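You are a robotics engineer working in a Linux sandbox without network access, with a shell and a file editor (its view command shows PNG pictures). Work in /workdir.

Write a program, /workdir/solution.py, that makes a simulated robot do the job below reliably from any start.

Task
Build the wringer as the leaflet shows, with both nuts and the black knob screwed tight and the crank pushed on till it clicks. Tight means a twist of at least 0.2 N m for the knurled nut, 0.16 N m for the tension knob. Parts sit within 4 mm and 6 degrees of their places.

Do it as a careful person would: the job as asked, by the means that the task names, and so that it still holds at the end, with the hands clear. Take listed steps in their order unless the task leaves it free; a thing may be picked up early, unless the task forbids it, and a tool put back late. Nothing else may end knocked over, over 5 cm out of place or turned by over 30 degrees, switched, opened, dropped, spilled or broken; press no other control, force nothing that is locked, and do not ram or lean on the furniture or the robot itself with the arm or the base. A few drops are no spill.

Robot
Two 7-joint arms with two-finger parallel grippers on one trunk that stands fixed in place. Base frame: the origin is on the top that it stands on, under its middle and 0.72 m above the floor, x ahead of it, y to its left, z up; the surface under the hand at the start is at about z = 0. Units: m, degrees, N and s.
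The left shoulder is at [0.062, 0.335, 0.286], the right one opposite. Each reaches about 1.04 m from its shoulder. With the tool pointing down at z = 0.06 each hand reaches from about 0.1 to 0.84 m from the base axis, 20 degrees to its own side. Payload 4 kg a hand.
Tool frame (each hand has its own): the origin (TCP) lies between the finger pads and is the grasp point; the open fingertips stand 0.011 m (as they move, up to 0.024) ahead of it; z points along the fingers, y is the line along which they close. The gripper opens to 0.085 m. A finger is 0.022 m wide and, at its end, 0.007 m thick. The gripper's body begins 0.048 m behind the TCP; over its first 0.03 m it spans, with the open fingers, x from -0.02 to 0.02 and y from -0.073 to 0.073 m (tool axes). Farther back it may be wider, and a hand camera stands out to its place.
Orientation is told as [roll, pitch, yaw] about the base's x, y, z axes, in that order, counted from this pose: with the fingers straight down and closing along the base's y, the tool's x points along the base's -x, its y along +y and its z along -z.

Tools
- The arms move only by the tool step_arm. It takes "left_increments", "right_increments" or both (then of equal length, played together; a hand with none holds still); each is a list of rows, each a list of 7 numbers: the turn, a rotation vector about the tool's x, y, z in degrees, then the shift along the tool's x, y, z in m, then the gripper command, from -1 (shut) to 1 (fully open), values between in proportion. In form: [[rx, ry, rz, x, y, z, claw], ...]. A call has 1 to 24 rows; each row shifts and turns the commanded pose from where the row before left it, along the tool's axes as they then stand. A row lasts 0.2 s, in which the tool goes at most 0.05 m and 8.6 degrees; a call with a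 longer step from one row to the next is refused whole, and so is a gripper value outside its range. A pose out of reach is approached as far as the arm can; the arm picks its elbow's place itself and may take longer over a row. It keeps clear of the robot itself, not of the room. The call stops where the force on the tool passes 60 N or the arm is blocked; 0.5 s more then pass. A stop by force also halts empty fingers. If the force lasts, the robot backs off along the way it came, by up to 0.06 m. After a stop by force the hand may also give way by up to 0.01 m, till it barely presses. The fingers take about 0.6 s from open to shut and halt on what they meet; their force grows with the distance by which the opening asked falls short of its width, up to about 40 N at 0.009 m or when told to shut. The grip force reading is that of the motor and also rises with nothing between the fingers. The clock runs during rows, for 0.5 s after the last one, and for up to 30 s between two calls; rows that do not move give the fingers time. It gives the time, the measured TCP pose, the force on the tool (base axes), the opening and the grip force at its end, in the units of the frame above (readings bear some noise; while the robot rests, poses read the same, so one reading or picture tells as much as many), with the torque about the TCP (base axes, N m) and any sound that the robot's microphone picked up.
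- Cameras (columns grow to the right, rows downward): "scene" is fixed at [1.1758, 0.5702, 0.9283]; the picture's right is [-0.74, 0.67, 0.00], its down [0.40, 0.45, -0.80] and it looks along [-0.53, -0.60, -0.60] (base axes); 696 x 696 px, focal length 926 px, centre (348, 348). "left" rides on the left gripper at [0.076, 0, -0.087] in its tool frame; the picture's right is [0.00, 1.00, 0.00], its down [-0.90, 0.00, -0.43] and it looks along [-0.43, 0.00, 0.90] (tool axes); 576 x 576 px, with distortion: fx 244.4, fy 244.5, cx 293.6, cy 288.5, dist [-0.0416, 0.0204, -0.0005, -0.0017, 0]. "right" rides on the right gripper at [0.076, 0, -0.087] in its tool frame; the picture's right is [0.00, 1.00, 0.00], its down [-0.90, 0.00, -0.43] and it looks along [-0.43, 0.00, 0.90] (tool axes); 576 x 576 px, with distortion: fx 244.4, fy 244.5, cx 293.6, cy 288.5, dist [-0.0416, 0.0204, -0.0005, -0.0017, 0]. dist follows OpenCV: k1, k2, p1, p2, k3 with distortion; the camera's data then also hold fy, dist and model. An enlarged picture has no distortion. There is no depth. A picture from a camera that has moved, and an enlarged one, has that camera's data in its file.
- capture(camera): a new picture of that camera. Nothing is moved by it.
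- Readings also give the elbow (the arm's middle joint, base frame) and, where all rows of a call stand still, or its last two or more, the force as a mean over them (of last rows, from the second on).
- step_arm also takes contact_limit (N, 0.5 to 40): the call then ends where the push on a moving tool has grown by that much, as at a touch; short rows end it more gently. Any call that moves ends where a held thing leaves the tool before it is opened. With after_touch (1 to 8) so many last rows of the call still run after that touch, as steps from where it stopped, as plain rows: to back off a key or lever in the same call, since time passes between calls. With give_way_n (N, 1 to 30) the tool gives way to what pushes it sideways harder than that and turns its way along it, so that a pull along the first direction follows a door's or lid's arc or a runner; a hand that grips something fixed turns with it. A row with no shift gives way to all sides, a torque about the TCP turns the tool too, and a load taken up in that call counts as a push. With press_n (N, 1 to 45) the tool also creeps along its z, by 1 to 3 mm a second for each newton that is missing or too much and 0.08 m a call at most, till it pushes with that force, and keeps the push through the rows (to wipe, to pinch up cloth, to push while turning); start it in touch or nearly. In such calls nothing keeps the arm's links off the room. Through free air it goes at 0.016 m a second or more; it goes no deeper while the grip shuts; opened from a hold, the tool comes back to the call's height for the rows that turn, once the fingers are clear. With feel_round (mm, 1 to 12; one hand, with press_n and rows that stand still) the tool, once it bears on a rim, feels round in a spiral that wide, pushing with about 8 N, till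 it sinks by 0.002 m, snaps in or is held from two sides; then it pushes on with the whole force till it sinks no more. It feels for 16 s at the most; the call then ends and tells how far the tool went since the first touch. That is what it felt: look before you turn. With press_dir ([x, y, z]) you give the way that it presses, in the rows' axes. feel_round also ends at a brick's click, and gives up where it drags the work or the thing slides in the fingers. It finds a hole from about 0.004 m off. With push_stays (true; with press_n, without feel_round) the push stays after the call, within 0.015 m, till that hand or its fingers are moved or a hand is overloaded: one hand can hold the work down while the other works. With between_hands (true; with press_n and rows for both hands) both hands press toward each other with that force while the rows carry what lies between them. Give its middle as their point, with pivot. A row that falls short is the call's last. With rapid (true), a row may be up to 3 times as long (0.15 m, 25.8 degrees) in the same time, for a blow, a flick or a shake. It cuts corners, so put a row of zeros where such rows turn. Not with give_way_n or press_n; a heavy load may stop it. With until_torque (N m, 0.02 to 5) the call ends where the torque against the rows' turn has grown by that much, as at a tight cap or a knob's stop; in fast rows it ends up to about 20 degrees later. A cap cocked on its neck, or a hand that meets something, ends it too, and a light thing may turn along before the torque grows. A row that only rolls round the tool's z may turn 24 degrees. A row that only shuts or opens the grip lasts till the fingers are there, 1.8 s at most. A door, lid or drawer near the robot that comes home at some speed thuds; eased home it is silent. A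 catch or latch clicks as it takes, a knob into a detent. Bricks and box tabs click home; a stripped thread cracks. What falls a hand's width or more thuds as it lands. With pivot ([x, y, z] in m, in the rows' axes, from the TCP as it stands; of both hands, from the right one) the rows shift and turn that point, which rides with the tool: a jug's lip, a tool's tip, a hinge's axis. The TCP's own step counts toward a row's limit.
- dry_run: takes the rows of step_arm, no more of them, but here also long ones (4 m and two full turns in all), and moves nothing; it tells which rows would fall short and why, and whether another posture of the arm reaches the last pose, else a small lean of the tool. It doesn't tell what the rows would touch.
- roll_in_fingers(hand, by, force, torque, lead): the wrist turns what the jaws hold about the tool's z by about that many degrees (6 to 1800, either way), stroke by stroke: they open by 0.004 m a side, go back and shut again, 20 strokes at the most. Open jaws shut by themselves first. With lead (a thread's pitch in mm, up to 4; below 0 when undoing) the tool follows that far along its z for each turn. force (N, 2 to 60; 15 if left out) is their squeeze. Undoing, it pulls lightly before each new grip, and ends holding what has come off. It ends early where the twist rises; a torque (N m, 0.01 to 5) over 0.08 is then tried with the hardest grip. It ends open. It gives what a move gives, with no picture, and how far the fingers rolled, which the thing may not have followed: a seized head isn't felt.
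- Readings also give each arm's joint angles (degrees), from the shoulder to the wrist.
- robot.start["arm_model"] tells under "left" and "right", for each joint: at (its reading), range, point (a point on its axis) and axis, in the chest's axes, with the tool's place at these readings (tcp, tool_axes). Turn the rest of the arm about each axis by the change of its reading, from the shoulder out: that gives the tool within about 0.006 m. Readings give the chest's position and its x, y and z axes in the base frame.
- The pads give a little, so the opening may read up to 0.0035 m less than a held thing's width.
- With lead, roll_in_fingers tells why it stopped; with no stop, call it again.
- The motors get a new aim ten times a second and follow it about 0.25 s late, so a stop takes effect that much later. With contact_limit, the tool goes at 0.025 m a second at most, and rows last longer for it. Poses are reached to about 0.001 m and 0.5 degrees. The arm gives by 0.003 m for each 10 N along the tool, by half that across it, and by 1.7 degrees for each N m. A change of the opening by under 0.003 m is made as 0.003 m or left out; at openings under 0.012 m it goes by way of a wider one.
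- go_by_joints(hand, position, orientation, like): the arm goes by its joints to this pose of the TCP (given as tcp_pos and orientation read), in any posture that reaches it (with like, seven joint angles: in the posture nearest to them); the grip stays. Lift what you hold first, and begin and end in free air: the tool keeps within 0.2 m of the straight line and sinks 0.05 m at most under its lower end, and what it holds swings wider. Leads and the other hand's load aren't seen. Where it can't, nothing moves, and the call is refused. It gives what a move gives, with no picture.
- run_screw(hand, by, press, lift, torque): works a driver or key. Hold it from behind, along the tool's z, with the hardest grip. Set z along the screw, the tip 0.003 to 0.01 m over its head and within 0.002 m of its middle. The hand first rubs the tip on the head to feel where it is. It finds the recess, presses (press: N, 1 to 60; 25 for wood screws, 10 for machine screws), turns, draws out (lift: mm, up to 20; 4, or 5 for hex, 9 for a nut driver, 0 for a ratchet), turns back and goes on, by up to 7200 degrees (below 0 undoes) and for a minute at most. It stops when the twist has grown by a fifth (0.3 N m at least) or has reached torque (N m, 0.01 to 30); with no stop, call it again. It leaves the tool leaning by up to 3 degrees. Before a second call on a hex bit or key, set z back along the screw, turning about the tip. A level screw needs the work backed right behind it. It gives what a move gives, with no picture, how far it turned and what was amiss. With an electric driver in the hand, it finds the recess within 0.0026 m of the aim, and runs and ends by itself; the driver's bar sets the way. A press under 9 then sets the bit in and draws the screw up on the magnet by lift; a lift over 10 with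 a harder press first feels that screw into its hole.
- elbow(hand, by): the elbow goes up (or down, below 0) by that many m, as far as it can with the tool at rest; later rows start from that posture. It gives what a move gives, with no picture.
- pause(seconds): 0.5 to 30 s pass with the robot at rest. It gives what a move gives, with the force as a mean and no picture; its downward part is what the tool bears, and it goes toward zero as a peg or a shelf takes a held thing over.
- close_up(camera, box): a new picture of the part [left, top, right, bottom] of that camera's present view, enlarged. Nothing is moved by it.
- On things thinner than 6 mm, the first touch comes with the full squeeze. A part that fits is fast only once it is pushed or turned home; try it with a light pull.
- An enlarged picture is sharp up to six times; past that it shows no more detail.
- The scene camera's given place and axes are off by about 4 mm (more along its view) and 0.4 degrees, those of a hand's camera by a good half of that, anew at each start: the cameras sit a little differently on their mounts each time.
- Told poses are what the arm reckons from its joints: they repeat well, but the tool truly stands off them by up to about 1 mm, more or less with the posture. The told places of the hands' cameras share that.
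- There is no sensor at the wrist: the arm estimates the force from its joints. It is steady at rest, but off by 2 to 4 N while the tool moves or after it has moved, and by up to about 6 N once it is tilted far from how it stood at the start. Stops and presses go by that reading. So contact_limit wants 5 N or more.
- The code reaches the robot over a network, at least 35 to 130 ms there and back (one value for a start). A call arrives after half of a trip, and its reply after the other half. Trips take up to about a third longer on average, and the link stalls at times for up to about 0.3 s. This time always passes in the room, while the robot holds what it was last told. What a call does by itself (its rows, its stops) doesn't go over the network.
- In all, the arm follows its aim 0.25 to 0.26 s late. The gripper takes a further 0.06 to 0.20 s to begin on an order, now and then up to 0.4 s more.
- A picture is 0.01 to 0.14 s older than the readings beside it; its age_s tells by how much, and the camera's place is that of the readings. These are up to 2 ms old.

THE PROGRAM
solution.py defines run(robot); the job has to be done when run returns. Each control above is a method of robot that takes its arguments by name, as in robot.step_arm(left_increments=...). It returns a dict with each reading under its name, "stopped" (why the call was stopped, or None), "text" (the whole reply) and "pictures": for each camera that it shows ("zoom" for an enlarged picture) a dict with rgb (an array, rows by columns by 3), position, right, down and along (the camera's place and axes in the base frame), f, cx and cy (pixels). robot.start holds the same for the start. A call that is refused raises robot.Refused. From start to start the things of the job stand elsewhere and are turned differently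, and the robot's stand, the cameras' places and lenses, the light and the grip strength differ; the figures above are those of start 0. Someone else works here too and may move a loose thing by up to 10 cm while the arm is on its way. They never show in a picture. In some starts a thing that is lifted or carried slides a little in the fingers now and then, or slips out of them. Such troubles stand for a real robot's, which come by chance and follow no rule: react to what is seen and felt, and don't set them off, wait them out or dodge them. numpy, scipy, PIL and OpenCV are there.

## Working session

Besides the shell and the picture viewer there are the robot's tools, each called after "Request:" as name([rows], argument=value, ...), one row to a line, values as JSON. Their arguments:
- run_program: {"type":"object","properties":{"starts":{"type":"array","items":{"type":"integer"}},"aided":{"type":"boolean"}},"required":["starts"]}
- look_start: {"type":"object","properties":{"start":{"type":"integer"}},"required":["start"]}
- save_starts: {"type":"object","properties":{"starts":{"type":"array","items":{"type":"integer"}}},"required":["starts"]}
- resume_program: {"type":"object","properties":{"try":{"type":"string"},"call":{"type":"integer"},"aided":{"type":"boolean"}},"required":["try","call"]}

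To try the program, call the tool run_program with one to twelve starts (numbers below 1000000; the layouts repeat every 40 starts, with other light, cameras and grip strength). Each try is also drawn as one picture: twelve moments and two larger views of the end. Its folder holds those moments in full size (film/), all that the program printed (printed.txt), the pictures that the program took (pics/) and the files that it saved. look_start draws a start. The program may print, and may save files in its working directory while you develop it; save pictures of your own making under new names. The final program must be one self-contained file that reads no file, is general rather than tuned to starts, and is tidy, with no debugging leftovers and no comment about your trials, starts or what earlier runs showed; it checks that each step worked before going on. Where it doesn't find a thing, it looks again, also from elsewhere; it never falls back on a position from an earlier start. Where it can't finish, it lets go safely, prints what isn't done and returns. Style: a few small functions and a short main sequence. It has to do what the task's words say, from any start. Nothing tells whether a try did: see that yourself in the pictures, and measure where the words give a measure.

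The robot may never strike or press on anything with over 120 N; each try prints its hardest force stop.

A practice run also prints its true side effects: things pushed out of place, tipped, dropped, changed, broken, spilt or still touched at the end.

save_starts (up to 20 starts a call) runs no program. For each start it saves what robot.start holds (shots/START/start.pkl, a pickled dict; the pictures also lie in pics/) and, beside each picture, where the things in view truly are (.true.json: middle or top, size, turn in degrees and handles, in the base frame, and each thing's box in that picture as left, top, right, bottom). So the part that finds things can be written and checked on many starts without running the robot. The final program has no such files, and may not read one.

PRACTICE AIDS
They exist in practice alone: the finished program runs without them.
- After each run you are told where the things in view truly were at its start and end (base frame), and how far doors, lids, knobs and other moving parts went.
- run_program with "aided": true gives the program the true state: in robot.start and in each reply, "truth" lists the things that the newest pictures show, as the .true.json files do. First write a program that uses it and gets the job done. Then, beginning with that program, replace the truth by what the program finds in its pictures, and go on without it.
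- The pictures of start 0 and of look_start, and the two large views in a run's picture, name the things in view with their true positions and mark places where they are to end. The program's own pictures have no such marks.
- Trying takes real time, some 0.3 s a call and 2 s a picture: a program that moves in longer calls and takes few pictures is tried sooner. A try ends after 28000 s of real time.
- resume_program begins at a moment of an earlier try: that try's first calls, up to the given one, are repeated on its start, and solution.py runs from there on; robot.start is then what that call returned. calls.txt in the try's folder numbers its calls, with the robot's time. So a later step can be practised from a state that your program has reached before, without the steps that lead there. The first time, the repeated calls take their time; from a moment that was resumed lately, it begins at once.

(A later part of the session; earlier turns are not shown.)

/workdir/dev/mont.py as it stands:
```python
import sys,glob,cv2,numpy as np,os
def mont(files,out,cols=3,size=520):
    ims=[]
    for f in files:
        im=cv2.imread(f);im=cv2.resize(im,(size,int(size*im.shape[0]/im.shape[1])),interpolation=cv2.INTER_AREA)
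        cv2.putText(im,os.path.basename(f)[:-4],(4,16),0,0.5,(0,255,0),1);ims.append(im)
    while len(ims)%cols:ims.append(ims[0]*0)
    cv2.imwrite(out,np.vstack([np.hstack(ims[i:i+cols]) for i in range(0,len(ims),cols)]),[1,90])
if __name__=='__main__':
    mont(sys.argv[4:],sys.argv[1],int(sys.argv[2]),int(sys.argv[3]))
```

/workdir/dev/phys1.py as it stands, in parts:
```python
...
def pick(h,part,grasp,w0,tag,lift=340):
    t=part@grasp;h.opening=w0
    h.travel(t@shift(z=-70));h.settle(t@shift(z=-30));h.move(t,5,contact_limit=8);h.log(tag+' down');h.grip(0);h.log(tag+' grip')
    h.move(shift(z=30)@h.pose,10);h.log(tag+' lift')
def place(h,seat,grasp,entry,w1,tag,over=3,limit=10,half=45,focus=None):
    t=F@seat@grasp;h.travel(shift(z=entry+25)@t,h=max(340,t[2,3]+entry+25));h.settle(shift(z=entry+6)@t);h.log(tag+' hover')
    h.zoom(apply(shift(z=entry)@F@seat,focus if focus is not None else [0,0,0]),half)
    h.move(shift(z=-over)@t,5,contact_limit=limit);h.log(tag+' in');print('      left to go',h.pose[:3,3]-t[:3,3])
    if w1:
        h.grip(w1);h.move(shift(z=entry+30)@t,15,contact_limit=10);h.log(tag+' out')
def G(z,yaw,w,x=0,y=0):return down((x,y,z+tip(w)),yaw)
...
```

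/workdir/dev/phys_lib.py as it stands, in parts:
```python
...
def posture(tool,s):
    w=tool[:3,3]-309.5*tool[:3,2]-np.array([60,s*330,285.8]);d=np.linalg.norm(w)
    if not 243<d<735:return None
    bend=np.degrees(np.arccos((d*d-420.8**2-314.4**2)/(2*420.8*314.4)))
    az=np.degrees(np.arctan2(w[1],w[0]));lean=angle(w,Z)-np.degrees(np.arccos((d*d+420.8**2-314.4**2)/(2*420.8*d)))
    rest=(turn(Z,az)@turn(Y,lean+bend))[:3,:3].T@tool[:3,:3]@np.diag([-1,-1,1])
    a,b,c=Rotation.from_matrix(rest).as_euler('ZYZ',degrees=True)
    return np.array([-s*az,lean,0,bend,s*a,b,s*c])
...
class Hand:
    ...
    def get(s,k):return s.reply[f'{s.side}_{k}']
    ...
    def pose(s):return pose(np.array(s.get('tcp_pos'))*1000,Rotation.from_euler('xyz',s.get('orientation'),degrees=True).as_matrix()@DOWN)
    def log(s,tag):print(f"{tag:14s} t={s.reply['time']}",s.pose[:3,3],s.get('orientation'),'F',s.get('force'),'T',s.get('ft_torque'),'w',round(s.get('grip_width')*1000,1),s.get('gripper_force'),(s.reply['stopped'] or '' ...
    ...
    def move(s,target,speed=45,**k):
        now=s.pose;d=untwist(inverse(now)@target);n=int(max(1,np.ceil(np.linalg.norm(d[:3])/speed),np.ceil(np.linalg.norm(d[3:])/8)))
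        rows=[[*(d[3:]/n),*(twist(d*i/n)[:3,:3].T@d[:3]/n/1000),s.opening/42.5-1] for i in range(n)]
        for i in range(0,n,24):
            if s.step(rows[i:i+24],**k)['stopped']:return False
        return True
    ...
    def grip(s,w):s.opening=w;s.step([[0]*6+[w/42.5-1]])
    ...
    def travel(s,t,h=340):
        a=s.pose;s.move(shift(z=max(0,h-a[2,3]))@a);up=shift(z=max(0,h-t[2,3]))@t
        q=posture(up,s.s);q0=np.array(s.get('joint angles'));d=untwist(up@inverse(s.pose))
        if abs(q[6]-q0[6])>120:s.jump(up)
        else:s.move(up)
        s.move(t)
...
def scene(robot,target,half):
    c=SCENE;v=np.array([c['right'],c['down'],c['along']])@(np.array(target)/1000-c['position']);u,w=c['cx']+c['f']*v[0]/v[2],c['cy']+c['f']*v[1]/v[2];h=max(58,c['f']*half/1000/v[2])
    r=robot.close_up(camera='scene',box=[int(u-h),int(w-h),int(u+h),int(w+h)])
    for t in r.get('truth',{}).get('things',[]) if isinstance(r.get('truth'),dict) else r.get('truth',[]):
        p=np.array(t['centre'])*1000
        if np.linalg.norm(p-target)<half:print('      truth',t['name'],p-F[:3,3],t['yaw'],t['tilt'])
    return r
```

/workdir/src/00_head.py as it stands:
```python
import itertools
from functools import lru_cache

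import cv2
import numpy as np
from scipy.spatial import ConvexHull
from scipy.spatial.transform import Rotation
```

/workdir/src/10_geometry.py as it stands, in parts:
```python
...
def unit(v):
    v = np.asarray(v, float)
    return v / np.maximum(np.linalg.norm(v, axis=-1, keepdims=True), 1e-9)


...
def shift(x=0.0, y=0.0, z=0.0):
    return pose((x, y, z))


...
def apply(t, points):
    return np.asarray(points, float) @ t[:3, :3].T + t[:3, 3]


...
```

Request:
run_program(starts=[23], aided=true)

```text
start 23: the program ran to its end; ended at 349 s after 211 calls; force stops 0; side effects: none; picture: runs/008_start23/film.png
truly, at the start (base frame, m): drip pan middle [0.398, 0.121, 0.021], turned 163.0 degrees; drive roller middle [0.541, -0.271, 0.03], turned 180.0 degrees; pressure roller middle [0.614, -0.28, 0.03], turned 180.0 degrees; bearing fork middle [0.45, -0.065, 0.039], turned 90.0 degrees; pressure block middle [0.538, -0.039, 0.032], turned 180.0 degrees; rubber buffer middle [0.632, -0.096, 0.017], turned 42.0 degrees; bearing fork middle [0.42, 0.004, 0.039], turned 82.0 degrees; pressure block middle [0.494, -0.019, 0.032], turned -7.0 degrees; rubber buffer middle [0.592, -0.045, 0.017], turned -45.0 degrees; pressure bar middle [0.485, -0.495, 0.021], turned 180.0 degrees; bridge plate middle [0.485, -0.665, 0.024], turned -180.0 degrees; feed board middle [0.485, -0.573, 0.021], turned 180.0 degrees; knurled nut middle [0.625, 0.042, 0.017], turned 81.0 degrees; knurled nut middle [0.581, 0.147, 0.017], turned 152.0 degrees; tension knob middle [0.553, 0.045, 0.036], turned 90.0 degrees; crank middle [0.361, 0.006, 0.049], turned -180.0 degrees
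truly, at the end (base frame, m): drip pan middle [0.401, -0.28, 0.037], turned -90.0 degrees; drive roller middle [0.4, -0.272, 0.094], turned 180.0 degrees; pressure roller middle [0.4, -0.28, 0.136], turned -180.0 degrees; bearing fork middle [0.4, -0.405, 0.109], turned 90.0 degrees; pressure block middle [0.4, -0.405, 0.164], turned 91.0 degrees; rubber buffer middle [0.4, -0.405, 0.171], turned 34.0 degrees; bearing fork middle [0.4, -0.155, 0.109], turned 90.0 degrees; pressure block middle [0.4, -0.155, 0.164], turned -90.0 degrees; rubber buffer middle [0.401, -0.155, 0.171], turned -39.0 degrees; pressure bar middle [0.402, -0.279, 0.183], turned -90.0 degrees; bridge plate middle [0.401, -0.28, 0.206], turned -90.0 degrees; feed board middle [0.485, -0.573, 0.021], turned -180.0 degrees; knurled nut middle [0.625, 0.042, 0.017], turned 81.0 degrees; knurled nut middle [0.581, 0.147, 0.017], turned 152.0 degrees; tension knob middle [0.553, 0.045, 0.036], turned 90.0 degrees; crank middle [0.361, 0.006, 0.049], turned -180.0 degrees
[-0.1, 0.3, -179.9] F [-0.8, 0.5, 2.3] T [-0.11, 0.27, -0.01] w 26.0 38.3  []
bar lift       t=306.3 [ 464.6 -494.7   68.3] [-0.1, 0.1, -179.9] F [0.0, -1.5, -5.4] T [0.14, 0.15, -0.11] w 26.0 39.0  []
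bar hover      t=314.8 [ 400.4 -300.4  227.6] [0.1, 0.0, -89.9] F [-1.0, 0.1, -2.8] T [-0.13, -0.08, 0.17] w 26.0 38.7  []
bar in         t=316.8 [ 400.7 -299.1  200.1] [0.2, 0.3, -90.0] F [-0.9, -0.8, 4.3] T [0.18, 0.04, 0.02] w 26.0 38.7  []
      left to go [0.7 0.9 0.6]
bar out        t=320.9 [ 399.4 -299.7  248.4] [-0.5, -0.3, -90.0] F [-0.8, 0.2, -1.1] T [-0.04, -0.12, -0.01] w 40.4 0.2  []
      truth drip pan [ 1.  0. 37.] -90.0 0
      truth drive roller [ 0.  8. 94.] 180.0 90
      truth pressure roller [  0.   0. 136.] -180.0 90
      truth bearing fork [   0. -125.  109.] 90.0 0
      truth pressure block [   0. -125.  164.] 91.0 2
      truth rubber buffer [   0. -125.  171.] 34.0 2
      truth bearing fork [  0. 125. 109.] 90.0 0
      truth pressure block [  0. 125. 164.] -90.0 2
      truth rubber buffer [  1. 125. 171.] -39.0 2
      truth pressure bar [  2.   1. 183.] -90.0 2
bridge down    t=331.8 [ 465.1 -665.2   35.2] [0.0, 0.0, -179.6] F [-0.1, -0.3, 1.5] T [0.05, 0.16, 0.29] w 80.4 0.0  []
bridge grip    t=333.4 [ 465.  -664.6   35. ] [0.0, 0.1, -179.6] F [0.0, 1.1, 3.7] T [0.01, 0.28, 0.06] w 60.0 38.7  []
bridge lift    t=334.6 [ 464.7 -664.9   65.4] [0.0, -0.1, -179.6] F [0.9, -0.1, -7.0] T [-0.03, 0.28, 0.0] w 60.0 38.3  []
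bridge hover   t=343.0 [ 399.5 -299.9  248.5] [0.2, 0.0, -90.2] F [-1.3, 0.1, -3.8] T [-0.15, -0.19, 0.01] w 60.0 39.1  []
bridge in      t=345.4 [ 400.4 -299.5  217. ] [-0.2, 0.2, -90.1] F [0.3, -0.8, -4.2] T [0.06, 0.07, 0.09] w 60.0 38.6 stopped in row 7 (right hand): the force on the tool changed by as muc []
      left to go [ 0.4  0.5 -0.1]
bridge out     t=349.2 [ 399.5 -299.7  273.4] [0.2, -0.2, -90.1] F [-0.8, 0.1, -1.6] T [0.0, 0.01, -0.02] w 75.6 0.0  []
      truth drip pan [ 1.  0. 37.] -90.0 0
      truth drive roller [ 0.  8. 94.] 180.0 90
      truth pressure roller [  0.   0. 136.] -180.0 90
      truth bearing fork [   0. -125.  109.] 90.0 0
      truth pressure block [   0. -125.  164.] 91.0 2
      truth rubber buffer [   0. -125.  171.] 34.0 2
      truth bearing fork [  0. 125. 109.] 90.0 0
      truth pressure block [  0. 125. 164.] -90.0 2
      truth rubber buffer [  1. 125. 171.] -39.0 2
      truth pressure bar [  2.   1. 183.] -90.0 2
      truth bridge plate [  1.   0. 206.] -90.0 0
```

```bash
cd /workdir && cut -c1-200 runs/008_start23/printed.txt | grep -v truth; ls runs/008_start23/pics | grep png | tr '\n' ' '
```

```text
pan down       t=23.8 [398.  120.1  35.6] [-0.1, 0.1, 162.9] F [-0.3, -0.4, 1.7] T [0.06, -0.08, 0.0] w 85.2 0.1  []
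pan grip       t=25.5 [397.8 120.8  36. ] [-0.3, -0.3, 162.9] F [-0.2, -0.5, 3.3] T [0.23, 0.15, -0.25] w 58.0 38.1  []
pan lift       t=26.9 [398.1 120.1  66.4] [-0.2, -0.2, 162.9] F [-0.2, -0.4, -3.2] T [0.12, 0.13, -0.21] w 58.0 38.7  []
pan hover      t=40.8 [ 399.7 -280.4   62.4] [-0.1, 0.1, -90.0] F [-0.2, 0.1, -0.3] T [0.01, -0.02, 0.04] w 58.0 38.8  []
pan in         t=42.4 [ 400.4 -280.1   52.3] [-0.2, 0.0, -90.0] F [-1.0, -0.5, 2.1] T [-0.2, -0.03, -0.01] w 58.0 38.3 stopped in row 4 (right hand): the force on the tool changed by as muc []
      left to go [ 0.4 -0.1  2.2]
pan out        t=45.4 [ 399.2 -280.1   85.9] [-0.1, 0.1, -90.0] F [-0.2, -1.1, -0.7] T [0.28, -0.06, -0.12] w 70.1 0.0  []
fork down      t=56.5 [449.1 -65.6  83.3] [0.4, -0.1, 180.0] F [0.2, 0.1, 2.0] T [0.01, 0.04, -0.04] w 40.0 0.0  []
fork grip      t=57.6 [449.2 -65.6  83.6] [0.4, -0.1, 180.0] F [0.1, 0.4, 2.2] T [-0.06, 0.02, -0.03] w 22.1 38.5  []
fork lift      t=59.0 [449.5 -65.7 113.8] [0.3, -0.1, 180.0] F [-0.4, -0.3, -1.7] T [0.09, -0.08, -0.25] w 22.1 38.9  []
fork hover     t=66.8 [ 400.  -404.9  279.5] [0.1, -0.1, -179.8] F [-0.8, -0.7, 1.9] T [0.09, -0.04, -0.05] w 22.1 39.1  []
fork in        t=73.8 [ 399.8 -405.4  153.6] [0.0, 0.2, 179.8] F [0.3, -0.5, 2.2] T [0.0, 0.1, 0.16] w 22.1 38.9 stopped in row 3 (right hand): the force on the tool changed by as muc []
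      left to go [-0.2 -0.4  1.3]
fork out       t=81.4 [ 400.2 -405.1  303.7] [0.1, 0.3, 179.8] F [0.2, 0.0, -1.5] T [-0.05, 0.07, -0.07] w 30.0 0.0  []
fork down      t=91.5 [419.6   3.6  82.4] [0.2, 0.0, 171.8] F [0.6, -0.2, 1.4] T [0.1, 0.26, 0.02] w 40.0 0.0  []
fork grip      t=92.5 [420.5   4.1  82.7] [-0.2, 0.3, 171.8] F [0.6, 0.5, 0.4] T [-0.07, 0.04, 0.05] w 22.1 38.9  []
fork lift      t=93.7 [420.1   3.7 113.2] [-0.2, 0.4, 171.8] F [0.1, 0.3, -2.4] T [0.01, 0.16, -0.11] w 22.1 38.5  []
fork hover     t=101.7 [ 400.  -155.3  279. ] [-0.1, 0.2, -179.8] F [0.0, -0.2, 0.0] T [0.06, -0.01, -0.06] w 22.1 38.8  []
fork in        t=108.6 [ 400.6 -155.2  152.6] [-0.1, 0.1, -179.8] F [1.7, 0.9, 1.4] T [-0.1, 0.08, 0.11] w 22.1 38.8 stopped in row 2 (right hand): the force on the tool changed by as muc []
      left to go [ 0.6 -0.2  0.3]
fork out       t=116.2 [ 401.1 -155.5  303.6] [-0.2, 0.0, 179.7] F [0.5, -0.1, -2.2] T [0.0, 0.12, -0.2] w 30.0 0.1  []
roller down    t=126.7 [ 541.  -280.4   42.6] [0.0, 0.1, -90.0] F [0.4, -0.3, 1.9] T [0.16, 0.11, -0.11] w 58.0 0.0  []
roller grip    t=128.4 [ 540.3 -279.8   43. ] [0.1, -0.2, -90.0] F [-2.9, -1.7, 2.8] T [0.4, 0.21, 0.2] w 41.5 39.0  []
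roller lift    t=129.8 [ 540.4 -279.8   72.5] [0.1, -0.2, -90.1] F [0.4, -1.2, -4.9] T [0.24, 0.13, -0.05] w 41.5 38.6  []
roller hover   t=136.6 [ 400.1 -279.8  223.8] [0.0, -0.4, -89.6] F [-0.4, -0.1, -2.8] T [0.07, 0.07, -0.06] w 41.5 38.6  []
roller in      t=143.2 [ 399.3 -280.9  107.1] [0.0, -0.2, -90.0] F [-0.2, -0.5, 0.2] T [-0.41, 0.15, 0.0] w 41.5 38.4 stopped in row 1 (right hand): the force on the tool changed by as muc []
      left to go [-0.7 -0.9  2.2]
roller out     t=151.1 [ 400.8 -280.1  246.9] [-0.2, 0.2, -90.0] F [-0.9, -1.3, -2.3] T [0.22, -0.16, -0.14] w 55.2 0.0  []
roller down    t=158.9 [ 614.3 -279.7   42.7] [-0.2, 0.0, -90.1] F [-0.6, 0.8, 1.7] T [-0.05, 0.06, 0.02] w 58.0 0.0  []
roller grip    t=160.6 [ 613.8 -279.7   43.8] [0.1, 0.0, -89.9] F [-2.2, -0.3, 3.9] T [-0.52, 0.26, -0.32] w 41.5 38.7  []
roller lift    t=161.8 [ 613.7 -279.3   73.2] [0.1, 0.1, -89.9] F [0.5, -1.0, -5.8] T [0.2, 0.16, -0.14] w 41.5 38.4  []
roller hover   t=168.8 [ 399.8 -280.3  222.8] [-0.2, 0.0, -89.6] F [0.1, -0.4, -2.8] T [0.07, 0.02, -0.08] w 41.5 38.9  []
roller in      t=173.0 [ 400.  -280.   149.2] [-0.2, 0.1, -90.1] F [-1.0, 0.7, -2.3] T [-0.04, 0.02, -0.03] w 41.5 38.4 stopped in row 16 (right hand): the force on the tool changed by as mu []
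      left to go [0.  0.  2.3]
roller out     t=178.5 [ 399.7 -280.3  247.1] [0.0, 0.1, -90.1] F [0.2, -0.4, -1.2] T [0.02, 0.15, -0.1] w 55.2 0.1  []
block down     t=187.6 [537.3 -38.5  44.3] [0.1, -0.2, -89.8] F [0.2, -0.6, 1.7] T [0.23, 0.12, 0.05] w 40.0 0.0  []
block grip     t=188.7 [537.3 -38.4  44.2] [0.1, -0.2, -89.8] F [-0.1, -0.7, 1.7] T [0.24, 0.11, 0.05] w 22.1 38.9  []
block lift     t=190.1 [538.3 -38.6  74.4] [0.2, -0.1, -89.8] F [0.5, -1.2, -1.9] T [0.1, 0.16, -0.07] w 22.1 38.4  []
block hover    t=200.8 [ 399.5 -404.9  240.7] [0.1, -0.1, -179.9] F [0.0, -0.1, 1.2] T [0.0, 0.11, 0.0] w 22.1 38.5  []
block in       t=204.6 [ 400.1 -405.3  176.6] [0.0, 0.0, -179.9] F [0.2, 0.1, 2.5] T [0.03, 0.04, 0.02] w 22.1 38.7 stopped in row 14 (right hand): the force on the tool changed by as mu []
      left to go [ 0.1 -0.3  0.8]
block out      t=209.6 [ 398.9 -405.6  264.2] [0.0, 0.1, 179.6] F [-0.5, -0.4, -0.9] T [0.14, -0.05, -0.07] w 27.6 0.0  []
block down     t=220.3 [494.5 -19.1  44.1] [-0.2, -0.3, -96.6] F [-0.6, -0.1, 1.9] T [0.03, 0.07, 0.15] w 39.6 0.1  []
block grip     t=221.4 [494.2 -19.3  43.8] [0.2, 0.1, -96.6] F [-0.6, -0.6, 2.1] T [0.15, 0.01, 0.13] w 22.1 38.6  []
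block lift     t=222.8 [494.2 -19.2  74.9] [0.2, 0.1, -96.6] F [-0.6, 0.7, -0.6] T [-0.12, -0.06, -0.06] w 22.1 38.7  []
block hover    t=232.4 [ 400.3 -155.   240.3] [-0.1, 0.0, -179.8] F [-0.5, -0.8, 0.1] T [0.06, 0.02, 0.04] w 22.1 39.1  []
block in       t=235.9 [ 400.  -154.6  176.2] [0.3, 0.3, 179.6] F [-2.5, -0.7, 7.1] T [0.18, -0.02, -0.04] w 22.1 39.1  []
      left to go [0.  0.4 0.4]
block out      t=241.4 [ 400.6 -155.1  261.8] [0.0, 0.0, -179.9] F [-0.9, -0.8, -0.9] T [0.16, 0.05, 0.03] w 27.6 0.0  []
buffer down    t=250.2 [632.1 -95.5  37. ] [-0.1, 0.0, -179.9] F [-1.1, -0.7, 1.4] T [0.13, -0.03, 0.05] w 39.6 0.2  []
buffer grip    t=251.3 [632.1 -95.5  37. ] [0.0, 0.0, -179.9] F [-1.1, -0.6, 1.7] T [0.13, -0.03, 0.06] w 18.4 39.1  []
buffer lift    t=252.5 [632.2 -95.4  66.9] [0.0, 0.0, -179.9] F [-0.3, -0.1, -0.7] T [-0.02, 0.06, -0.07] w 18.4 38.8  []
buffer hover   t=262.9 [ 399.4 -405.   226.9] [-0.1, -0.2, -179.8] F [-0.4, -0.9, 0.2] T [0.12, 0.03, 0.01] w 18.4 39.0  []
buffer in      t=264.6 [ 401.  -405.3  214. ] [0.0, 0.7, -179.9] F [-0.4, -0.6, 2.7] T [0.18, -0.12, 0.16] w 18.4 38.8 stopped in row 5 (right hand): the force on the tool changed by as muc []
      left to go [ 1.  -0.3 23.2]
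buffer out     t=267.7 [ 400.1 -405.   251.4] [0.3, -0.3, -179.9] F [-0.1, -0.5, -2.0] T [0.13, 0.06, -0.07] w 28.1 0.0  []
buffer down    t=277.6 [591.9 -45.3  37.4] [0.0, -0.1, 179.9] F [-0.1, -0.4, 0.8] T [0.11, 0.06, 0.08] w 40.0 0.0  []
buffer grip    t=278.8 [591.9 -45.2  37.7] [0.4, 0.3, 179.9] F [0.7, 0.7, 1.1] T [-0.1, 0.22, 0.05] w 18.4 38.6  []
buffer lift    t=280.0 [592.2 -45.   67.5] [0.4, 0.2, 179.9] F [-0.1, 0.3, -0.4] T [0.02, 0.07, -0.03] w 18.4 38.4  []
buffer hover   t=287.9 [ 400.2 -155.   226.5] [0.1, 0.1, 179.9] F [-0.5, 0.4, 2.0] T [-0.08, -0.06, 0.07] w 18.4 38.8  []
buffer in      t=289.6 [ 400.3 -155.   214.2] [0.1, 0.1, 179.9] F [0.3, 0.8, 2.7] T [-0.1, 0.11, 0.05] w 18.4 39.2 stopped in row 5 (right hand): the force on the tool changed by as muc []
      left to go [ 0.3  0.  23.4]
buffer out     t=292.6 [ 399.5 -155.3  250.7] [0.0, 0.2, 179.9] F [-0.1, 0.2, -2.3] T [0.02, 0.02, -0.09] w 28.3 0.0  []
bar down       t=303.8 [ 464.3 -495.2   37.8] [-0.1, 0.2, -179.9] F [-1.1, 0.3, 1.6] T [-0.06, 0.03, 0.0] w 42.4 0.0  []
bar grip       t=304.9 [ 464.4 -494.5   37.8] [-0.1, 0.3, -179.9] F [-0.8, 0.5, 2.3] T [-0.11, 0.27, -0.01] w 26.0 38.3  []
bar lift       t=306.3 [ 464.6 -494.7   68.3] [-0.1, 0.1, -179.9] F [0.0, -1.5, -5.4] T [0.14, 0.15, -0.11] w 26.0 39.0  []
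bar hover      t=314.8 [ 400.4 -300.4  227.6] [0.1, 0.0, -89.9] F [-1.0, 0.1, -2.8] T [-0.13, -0.08, 0.17] w 26.0 38.7  []
bar in         t=316.8 [ 400.7 -299.1  200.1] [0.2, 0.3, -90.0] F [-0.9, -0.8, 4.3] T [0.18, 0.04, 0.02] w 26.0 38.7  []
      left to go [0.7 0.9 0.6]
bar out        t=320.9 [ 399.4 -299.7  248.4] [-0.5, -0.3, -90.0] F [-0.8, 0.2, -1.1] T [-0.04, -0.12, -0.01] w 40.4 0.2  []
bridge down    t=331.8 [ 465.1 -665.2   35.2] [0.0, 0.0, -179.6] F [-0.1, -0.3, 1.5] T [0.05, 0.16, 0.29] w 80.4 0.0  []
bridge grip    t=333.4 [ 465.  -664.6   35. ] [0.0, 0.1, -179.6] F [0.0, 1.1, 3.7] T [0.01, 0.28, 0.06] w 60.0 38.7  []
bridge lift    t=334.6 [ 464.7 -664.9   65.4] [0.0, -0.1, -179.6] F [0.9, -0.1, -7.0] T [-0.03, 0.28, 0.0] w 60.0 38.3  []
bridge hover   t=343.0 [ 399.5 -299.9  248.5] [0.2, 0.0, -90.2] F [-1.3, 0.1, -3.8] T [-0.15, -0.19, 0.01] w 60.0 39.1  []
bridge in      t=345.4 [ 400.4 -299.5  217. ] [-0.2, 0.2, -90.1] F [0.3, -0.8, -4.2] T [0.06, 0.07, 0.09] w 60.0 38.6 stopped in row 7 (right hand): the force on the tool changed by as muc []
      left to go [ 0.4  0.5 -0.1]
bridge out     t=349.2 [ 399.5 -299.7  273.4] [0.2, -0.2, -90.1] F [-0.8, 0.1, -1.6] T [0.0, 0.01, -0.02] w 75.6 0.0  []
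000_left.png 000_right.png 000_scene.png 020_zoom.png 025_zoom.png 043_zoom.png 050_zoom.png 069_zoom.png 076_zoom.png 094_zoom.png 101_zoom.png 117_zoom.png 122_zoom.png 139_zoom.png 144_zoom.png 161_zoom.png 166_zoom.png 182_zoom.png 187_zoom.png 200_zoom.png 204_zoom.png 220_zoom.png 224_zoom.png 241_zoom.png 246_zoom.png 
```

View /workdir/runs/008_start23/film.png

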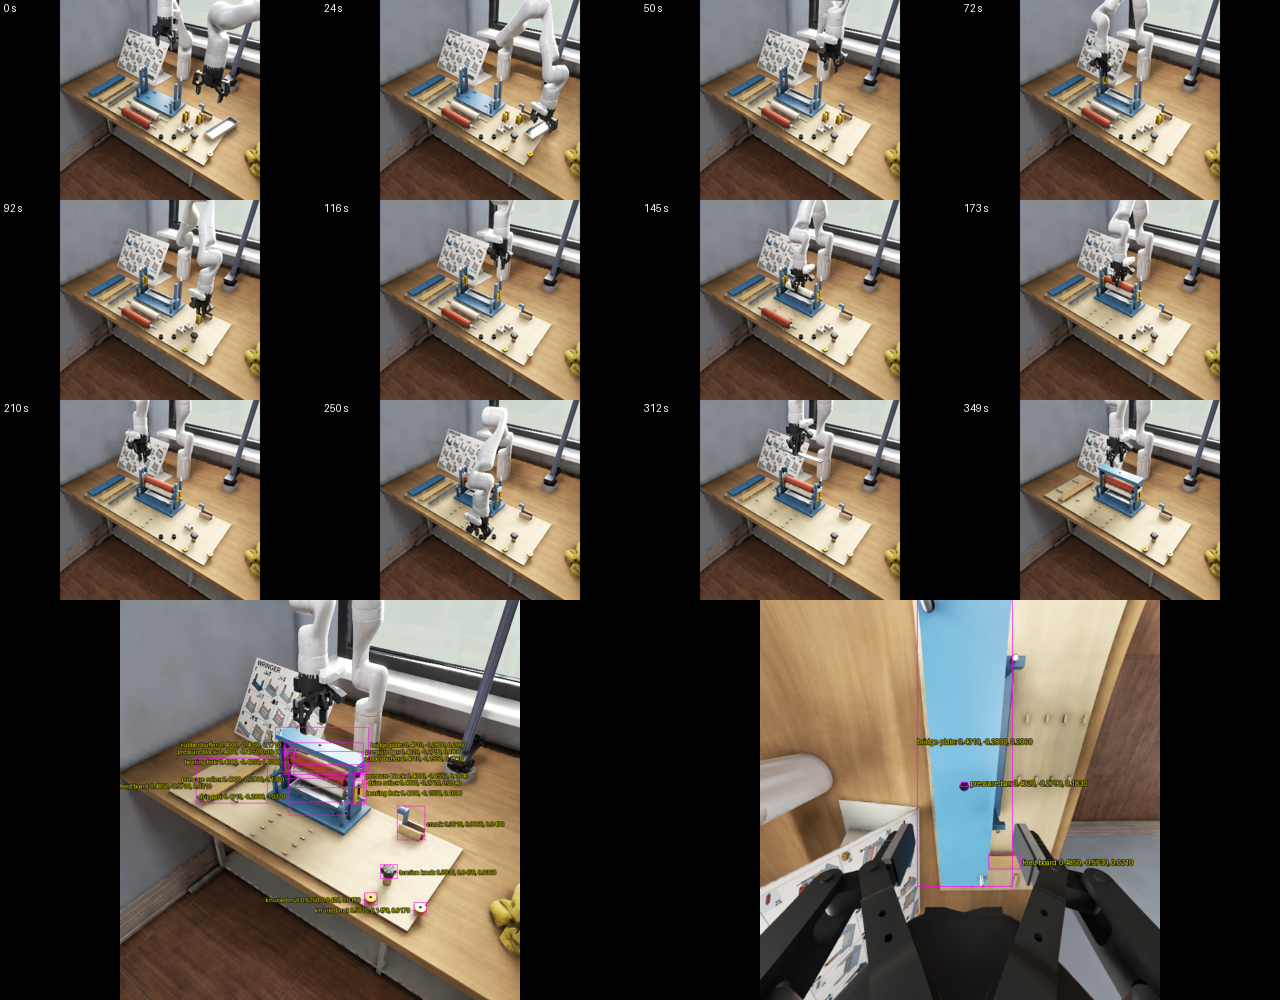

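```bash
cd /workdir && P=runs/008_start23/pics; python3 dev/mont.py pics/m1.jpg 4 480 $P/{020,043,094,117,139,182,220,241,187,224,246,050}_zoom.png; grep -A12 "bridge out" runs/008_start23/printed.txt; tail -5 runs/008_start23/calls.txt | cut -c1-200
```

```text
bridge out     t=349.2 [ 399.5 -299.7  273.4] [0.2, -0.2, -90.1] F [-0.8, 0.1, -1.6] T [0.0, 0.01, -0.02] w 75.6 0.0  []
      truth drip pan [ 1.  0. 37.] -90.0 0
      truth drive roller [ 0.  8. 94.] 180.0 90
      truth pressure roller [  0.   0. 136.] -180.0 90
      truth bearing fork [   0. -125.  109.] 90.0 0
      truth pressure block [   0. -125.  164.] 91.0 2
      truth rubber buffer [   0. -125.  171.] 34.0 2
      truth bearing fork [  0. 125. 109.] 90.0 0
      truth pressure block [  0. 125. 164.] -90.0 2
      truth rubber buffer [  1. 125. 171.] -39.0 2
      truth pressure bar [  2.   1. 183.] -90.0 2
      truth bridge plate [  1.   0. 206.] -90.0 0
207 343.1 s close_up
208 345.4 s step_arm
209 346.4 s step_arm
210 349.2 s step_arm
211 349.3 s close_up
```

View /workdir/pics/m1.jpg

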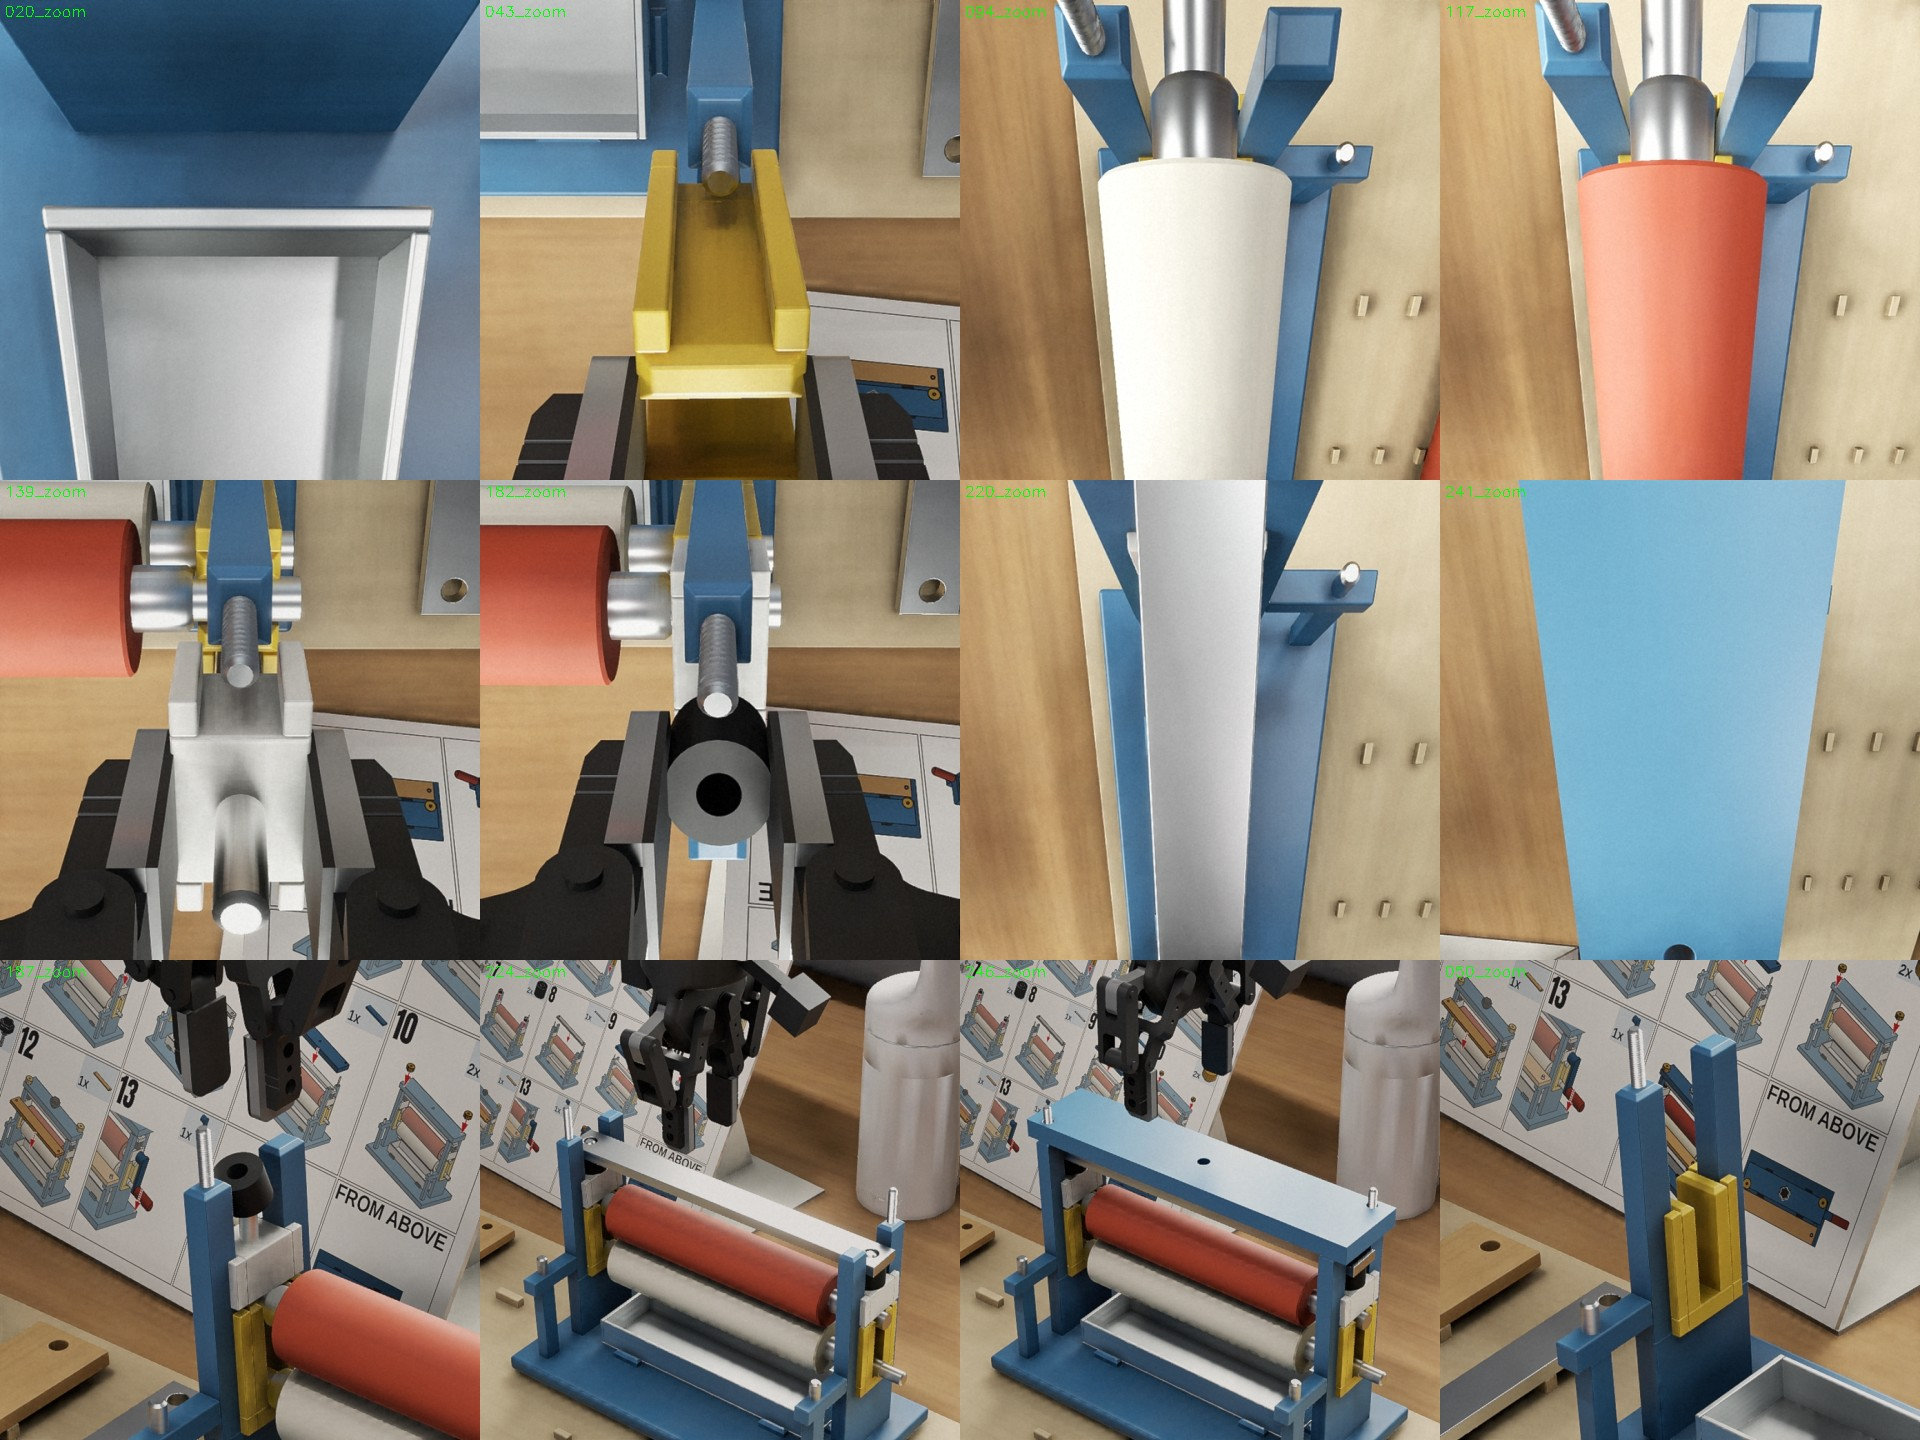

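```bash
cd /workdir
sed -n '1,/^def run/p' dev/phys1.py | head -n -1 > dev/phys_common.py
cat >> dev/phys_common.py <<'EOF'
SCENE={'position': np.array([1.1668, 0.3191, 0.7841]), 'right': [-0.6138,  0.7894,  0.    ], 'down': [ 0.4881,  0.3795, -0.786 ], 'along': [-0.6205, -0.4825, -0.6183], 'f': 701.6, 'cx': 348.0, 'cy': 348.0}
def roll(h,tag,**k):
    h.reply=h.robot.roll_in_fingers(hand=h.side,**k);h.log(tag);print('    TEXT',[l for l in h.reply['text'].split('\n') if not l.startswith(('left','right_','chest','time'))],[k for k in h.reply if not k.startswith(('left','right_','chest','time'))]);h.opening=h.get('grip_width')*1000
EOF
cat > dev/phys2.py <<'EOF'
def run(robot):
    R=Hand(robot,'right')
    g=G(6,180,27)
    for p,s in(((625,42,9),-1),((581,147,9),1)):
        pick(R,shift(*p),g,44,'nut');place(R,shift(-s*23,s*125,213),g,12,0,'nut',limit=6)
        scene(robot,apply(F,[-s*23,s*125,220]),30)
        for i in range(3):
            roll(R,'roll',by=1440,lead=1.5,torque=0.3);scene(robot,apply(F,[-s*23,s*125,220]),30)
            if R.pose[2,3]<213+6+24+1:break
        R.grip(45)
    g=G(33,180,36)
    pick(R,shift(553,45,13),g,54,'knob');place(R,shift(z=187),g,26,0,'knob',limit=6);scene(robot,apply(F,[0,0,230]),50)
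    for i in range(4):
        roll(R,'roll',by=1800,lead=1.5,torque=0.22);scene(robot,apply(F,[0,0,230]),50)
        if R.pose[2,3]<187+33+24+1:break
    R.grip(55);R.move(shift(z=60)@R.pose);scene(robot,apply(F,[0,0,180]),170)
EOF
cat src/00_head.py src/10_geometry.py src/20_parts.py dev/phys_lib.py dev/phys_common.py dev/phys2.py > solution.py
```

```text
(no output)
```

Request:
resume_program(try="008_start23", call=210, aided=true)

```text
start 23: the program crashed; ended at 350 s after 1 calls; force stops 0; side effects: none; picture: runs/009_start23/film.png
truly, at the start (base frame, m): drip pan middle [0.398, 0.121, 0.021], turned 163.0 degrees; drive roller middle [0.541, -0.271, 0.03], turned 180.0 degrees; pressure roller middle [0.614, -0.28, 0.03], turned 180.0 degrees; bearing fork middle [0.45, -0.065, 0.039], turned 90.0 degrees; pressure block middle [0.538, -0.039, 0.032], turned 180.0 degrees; rubber buffer middle [0.632, -0.096, 0.017], turned 42.0 degrees; bearing fork middle [0.42, 0.004, 0.039], turned 82.0 degrees; pressure block middle [0.494, -0.019, 0.032], turned -7.0 degrees; rubber buffer middle [0.592, -0.045, 0.017], turned -45.0 degrees; pressure bar middle [0.485, -0.495, 0.021], turned 180.0 degrees; bridge plate middle [0.485, -0.665, 0.024], turned -180.0 degrees; feed board middle [0.485, -0.573, 0.021], turned 180.0 degrees; knurled nut middle [0.625, 0.042, 0.017], turned 81.0 degrees; knurled nut middle [0.581, 0.147, 0.017], turned 152.0 degrees; tension knob middle [0.553, 0.045, 0.036], turned 90.0 degrees; crank middle [0.361, 0.006, 0.049], turned -180.0 degrees
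truly, at the end (base frame, m): drip pan middle [0.401, -0.28, 0.037], turned -90.0 degrees; drive roller middle [0.4, -0.272, 0.094], turned 180.0 degrees; pressure roller middle [0.4, -0.28, 0.136], turned -180.0 degrees; bearing fork middle [0.4, -0.405, 0.109], turned 90.0 degrees; pressure block middle [0.4, -0.405, 0.164], turned 91.0 degrees; rubber buffer middle [0.4, -0.405, 0.171], turned 34.0 degrees; bearing fork middle [0.4, -0.155, 0.109], turned 90.0 degrees; pressure block middle [0.4, -0.155, 0.164], turned -90.0 degrees; rubber buffer middle [0.401, -0.155, 0.171], turned -39.0 degrees; pressure bar middle [0.402, -0.279, 0.183], turned -90.0 degrees; bridge plate middle [0.401, -0.28, 0.206], turned -90.0 degrees; feed board middle [0.485, -0.573, 0.021], turned -180.0 degrees; knurled nut middle [0.625, 0.042, 0.017], turned 81.0 degrees; knurled nut middle [0.581, 0.147, 0.017], turned 152.0 degrees; tension knob middle [0.553, 0.045, 0.036], turned 90.0 degrees; crank middle [0.361, 0.006, 0.049], turned -180.0 degrees
Traceback (most recent call last):
  File "solution.py", line 289, in run
    pick(R,shift(*p),g,44,'nut');place(R,shift(-s*23,s*125,213),g,12,0,'nut',limit=6)
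    ~~~~^^^^^^^^^^^^^^^^^^^^^^^^
  File "solution.py", line 273, in pick
    h.travel(t@shift(z=-70));h.settle(t@shift(z=-30));h.move(t,5,contact_limit=8);h.log(tag+' down');h.grip(0);h.log(tag+' grip')
    ~~~~~~~~^^^^^^^^^^^^^^^^
  File "solution.py", line 254, in travel
    if abs(q[6]-q0[6])>120:s.jump(up)
           ~^^^
TypeError: 'NoneType' object is not subscriptable
```

```bash
cd /workdir && python3 - <<'EOF'
s=open('dev/phys_lib.py').read()
s=s.replace("""        a=s.pose;s.move(shift(z=max(0,h-a[2,3]))@a);up=shift(z=max(0,h-t[2,3]))@t
""","""        def high(a):
            u=shift(z=max(0,h-a[2,3]))@a;sh=np.array([60,s.s*330,0]);d=unit((sh-u[:3,3])*[1,1,0])
            while posture(shift(*(-15*d))@u,s.s) is None and np.linalg.norm((sh-u[:3,3])[:2])>400:u=shift(*(10*d))@u
            return u
        s.move(high(s.pose));up=high(t)
""")
open('dev/phys_lib.py','w').write(s)
EOF
cat src/00_head.py src/10_geometry.py src/20_parts.py dev/phys_lib.py dev/phys_common.py dev/phys2.py > solution.py
```

```text
(no output)
```

Request:
resume_program(try="008_start23", call=210, aided=true)

```text
start 23: the program ran to its end; ended at 991 s after 75 calls; force stops 0; side effects: none; picture: runs/010_start23/film.png
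truly, at the start (base frame, m): drip pan middle [0.398, 0.121, 0.021], turned 163.0 degrees; drive roller middle [0.541, -0.271, 0.03], turned 180.0 degrees; pressure roller middle [0.614, -0.28, 0.03], turned 180.0 degrees; bearing fork middle [0.45, -0.065, 0.039], turned 90.0 degrees; pressure block middle [0.538, -0.039, 0.032], turned 180.0 degrees; rubber buffer middle [0.632, -0.096, 0.017], turned 42.0 degrees; bearing fork middle [0.42, 0.004, 0.039], turned 82.0 degrees; pressure block middle [0.494, -0.019, 0.032], turned -7.0 degrees; rubber buffer middle [0.592, -0.045, 0.017], turned -45.0 degrees; pressure bar middle [0.485, -0.495, 0.021], turned 180.0 degrees; bridge plate middle [0.485, -0.665, 0.024], turned -180.0 degrees; feed board middle [0.485, -0.573, 0.021], turned 180.0 degrees; knurled nut middle [0.625, 0.042, 0.017], turned 81.0 degrees; knurled nut middle [0.581, 0.147, 0.017], turned 152.0 degrees; tension knob middle [0.553, 0.045, 0.036], turned 90.0 degrees; crank middle [0.361, 0.006, 0.049], turned -180.0 degrees
truly, at the end (base frame, m): drip pan middle [0.401, -0.28, 0.037], turned -90.0 degrees; drive roller middle [0.399, -0.272, 0.094], turned 180.0 degrees; pressure roller middle [0.399, -0.28, 0.136], turned -180.0 degrees; bearing fork middle [0.4, -0.405, 0.109], turned 90.0 degrees; pressure block middle [0.4, -0.405, 0.164], turned 90.0 degrees; rubber buffer middle [0.4, -0.405, 0.171], turned 34.0 degrees; bearing fork middle [0.4, -0.155, 0.109], turned 90.0 degrees; pressure block middle [0.4, -0.155, 0.164], turned -90.0 degrees; rubber buffer middle [0.401, -0.155, 0.171], turned -39.0 degrees; pressure bar middle [0.402, -0.279, 0.183], turned -90.0 degrees; bridge plate middle [0.4, -0.28, 0.206], turned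 -90.0 degrees; feed board middle [0.485, -0.573, 0.021], turned 180.0 degrees; knurled nut middle [0.423, -0.405, 0.22], turned 62.0 degrees; knurled nut middle [0.377, -0.155, 0.22], turned 135.0 degrees; tension knob middle [0.401, -0.28, 0.212], turned 94.0 degrees; crank middle [0.361, 0.006, 0.049], turned -180.0 degrees
 90.0 0
roll           t=859.5 [ 400.7 -279.5  249.6] [-0.2, -0.2, -39.6] F [-0.1, 0.2, 0.4] T [-0.16, 0.02, 0.09] w 51.6 0.0  []
    TEXT ['fingers rolled: 940.0', 'strokes: 6'] ['stopped', 'text', 'fingers rolled', 'strokes', 'truth', 'pictures']
      truth pressure bar [  2.   1. 183.] -90.0 2
      truth bridge plate [  1.   0. 206.] -90.0 0
      truth tension knob [  1.   0. 216.] -128.0 0
roll           t=922.0 [ 400.4 -279.5  247.4] [0.6, 0.0, -39.0] F [-0.2, -0.4, 0.1] T [-0.1, 0.04, 0.01] w 51.6 0.1  []
    TEXT ['fingers rolled: 720.0', 'strokes: 5'] ['stopped', 'text', 'fingers rolled', 'strokes', 'truth', 'pictures']
      truth pressure bar [  2.   1. 183.] -90.0 2
      truth bridge plate [  0.   0. 206.] -90.0 0
      truth tension knob [  0.   0. 214.] -127.0 0
roll           t=976.8 [ 400.2 -279.5  246.1] [-0.5, -0.7, 66.7] F [0.9, 0.8, 0.2] T [-0.15, 0.2, 0.11] w 51.6 0.1 the twist at the wrist rose to the torque asked for []
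    TEXT ['fingers rolled: 476.0', 'strokes: 5', 'stopped: the twist at the wrist rose to the torque asked for'] ['stopped', 'text', 'fingers rolled', 'strokes', 'truth', 'pictures']
      truth pressure bar [  2.   1. 183.] -90.0 2
      truth bridge plate [  1.   0. 206.] -90.0 0
      truth tension knob [  1.   0. 212.] 98.0 0
roll           t=988.6 [ 400.2 -279.5  246.2] [-0.5, -0.7, 64.3] F [1.0, 0.0, -0.2] T [-0.23, 0.05, 0.03] w 51.6 0.0 the twist at the wrist rose to the torque asked for []
    TEXT ['fingers rolled: 1.0', 'strokes: 2', 'stopped: the twist at the wrist rose to the torque asked for'] ['stopped', 'text', 'fingers rolled', 'strokes', 'truth', 'pictures']
      truth pressure bar [  2.   1. 183.] -90.0 2
      truth bridge plate [  0.   0. 206.] -90.0 0
      truth tension knob [  1.   0. 212.] 94.0 0
      truth drip pan [ 1.  0. 37.] -90.0 0
      truth drive roller [-1.  8. 94.] 180.0 90
      truth pressure roller [ -1.   0. 136.] -180.0 90
      truth bearing fork [   0. -125.  109.] 90.0 0
      truth pressure block [   0. -125.  164.] 90.0 2
      truth rubber buffer [   0. -125.  171.] 34.0 2
      truth bearing fork [  0. 125. 109.] 90.0 0
      truth pressure block [  0. 125. 164.] -90.0 2
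      truth rubber buffer [  1. 125. 171.] -39.0 2
      truth pressure bar [  2.   1. 183.] -90.0 2
      truth bridge plate [  0.   0. 206.] -90.0 0
      truth knurled nut [  23. -125.  220.] 62.0 0
      truth knurled nut [-23. 125. 220.] 135.0 0
      truth tension knob [  1.   0. 212.] 94.0 0
```

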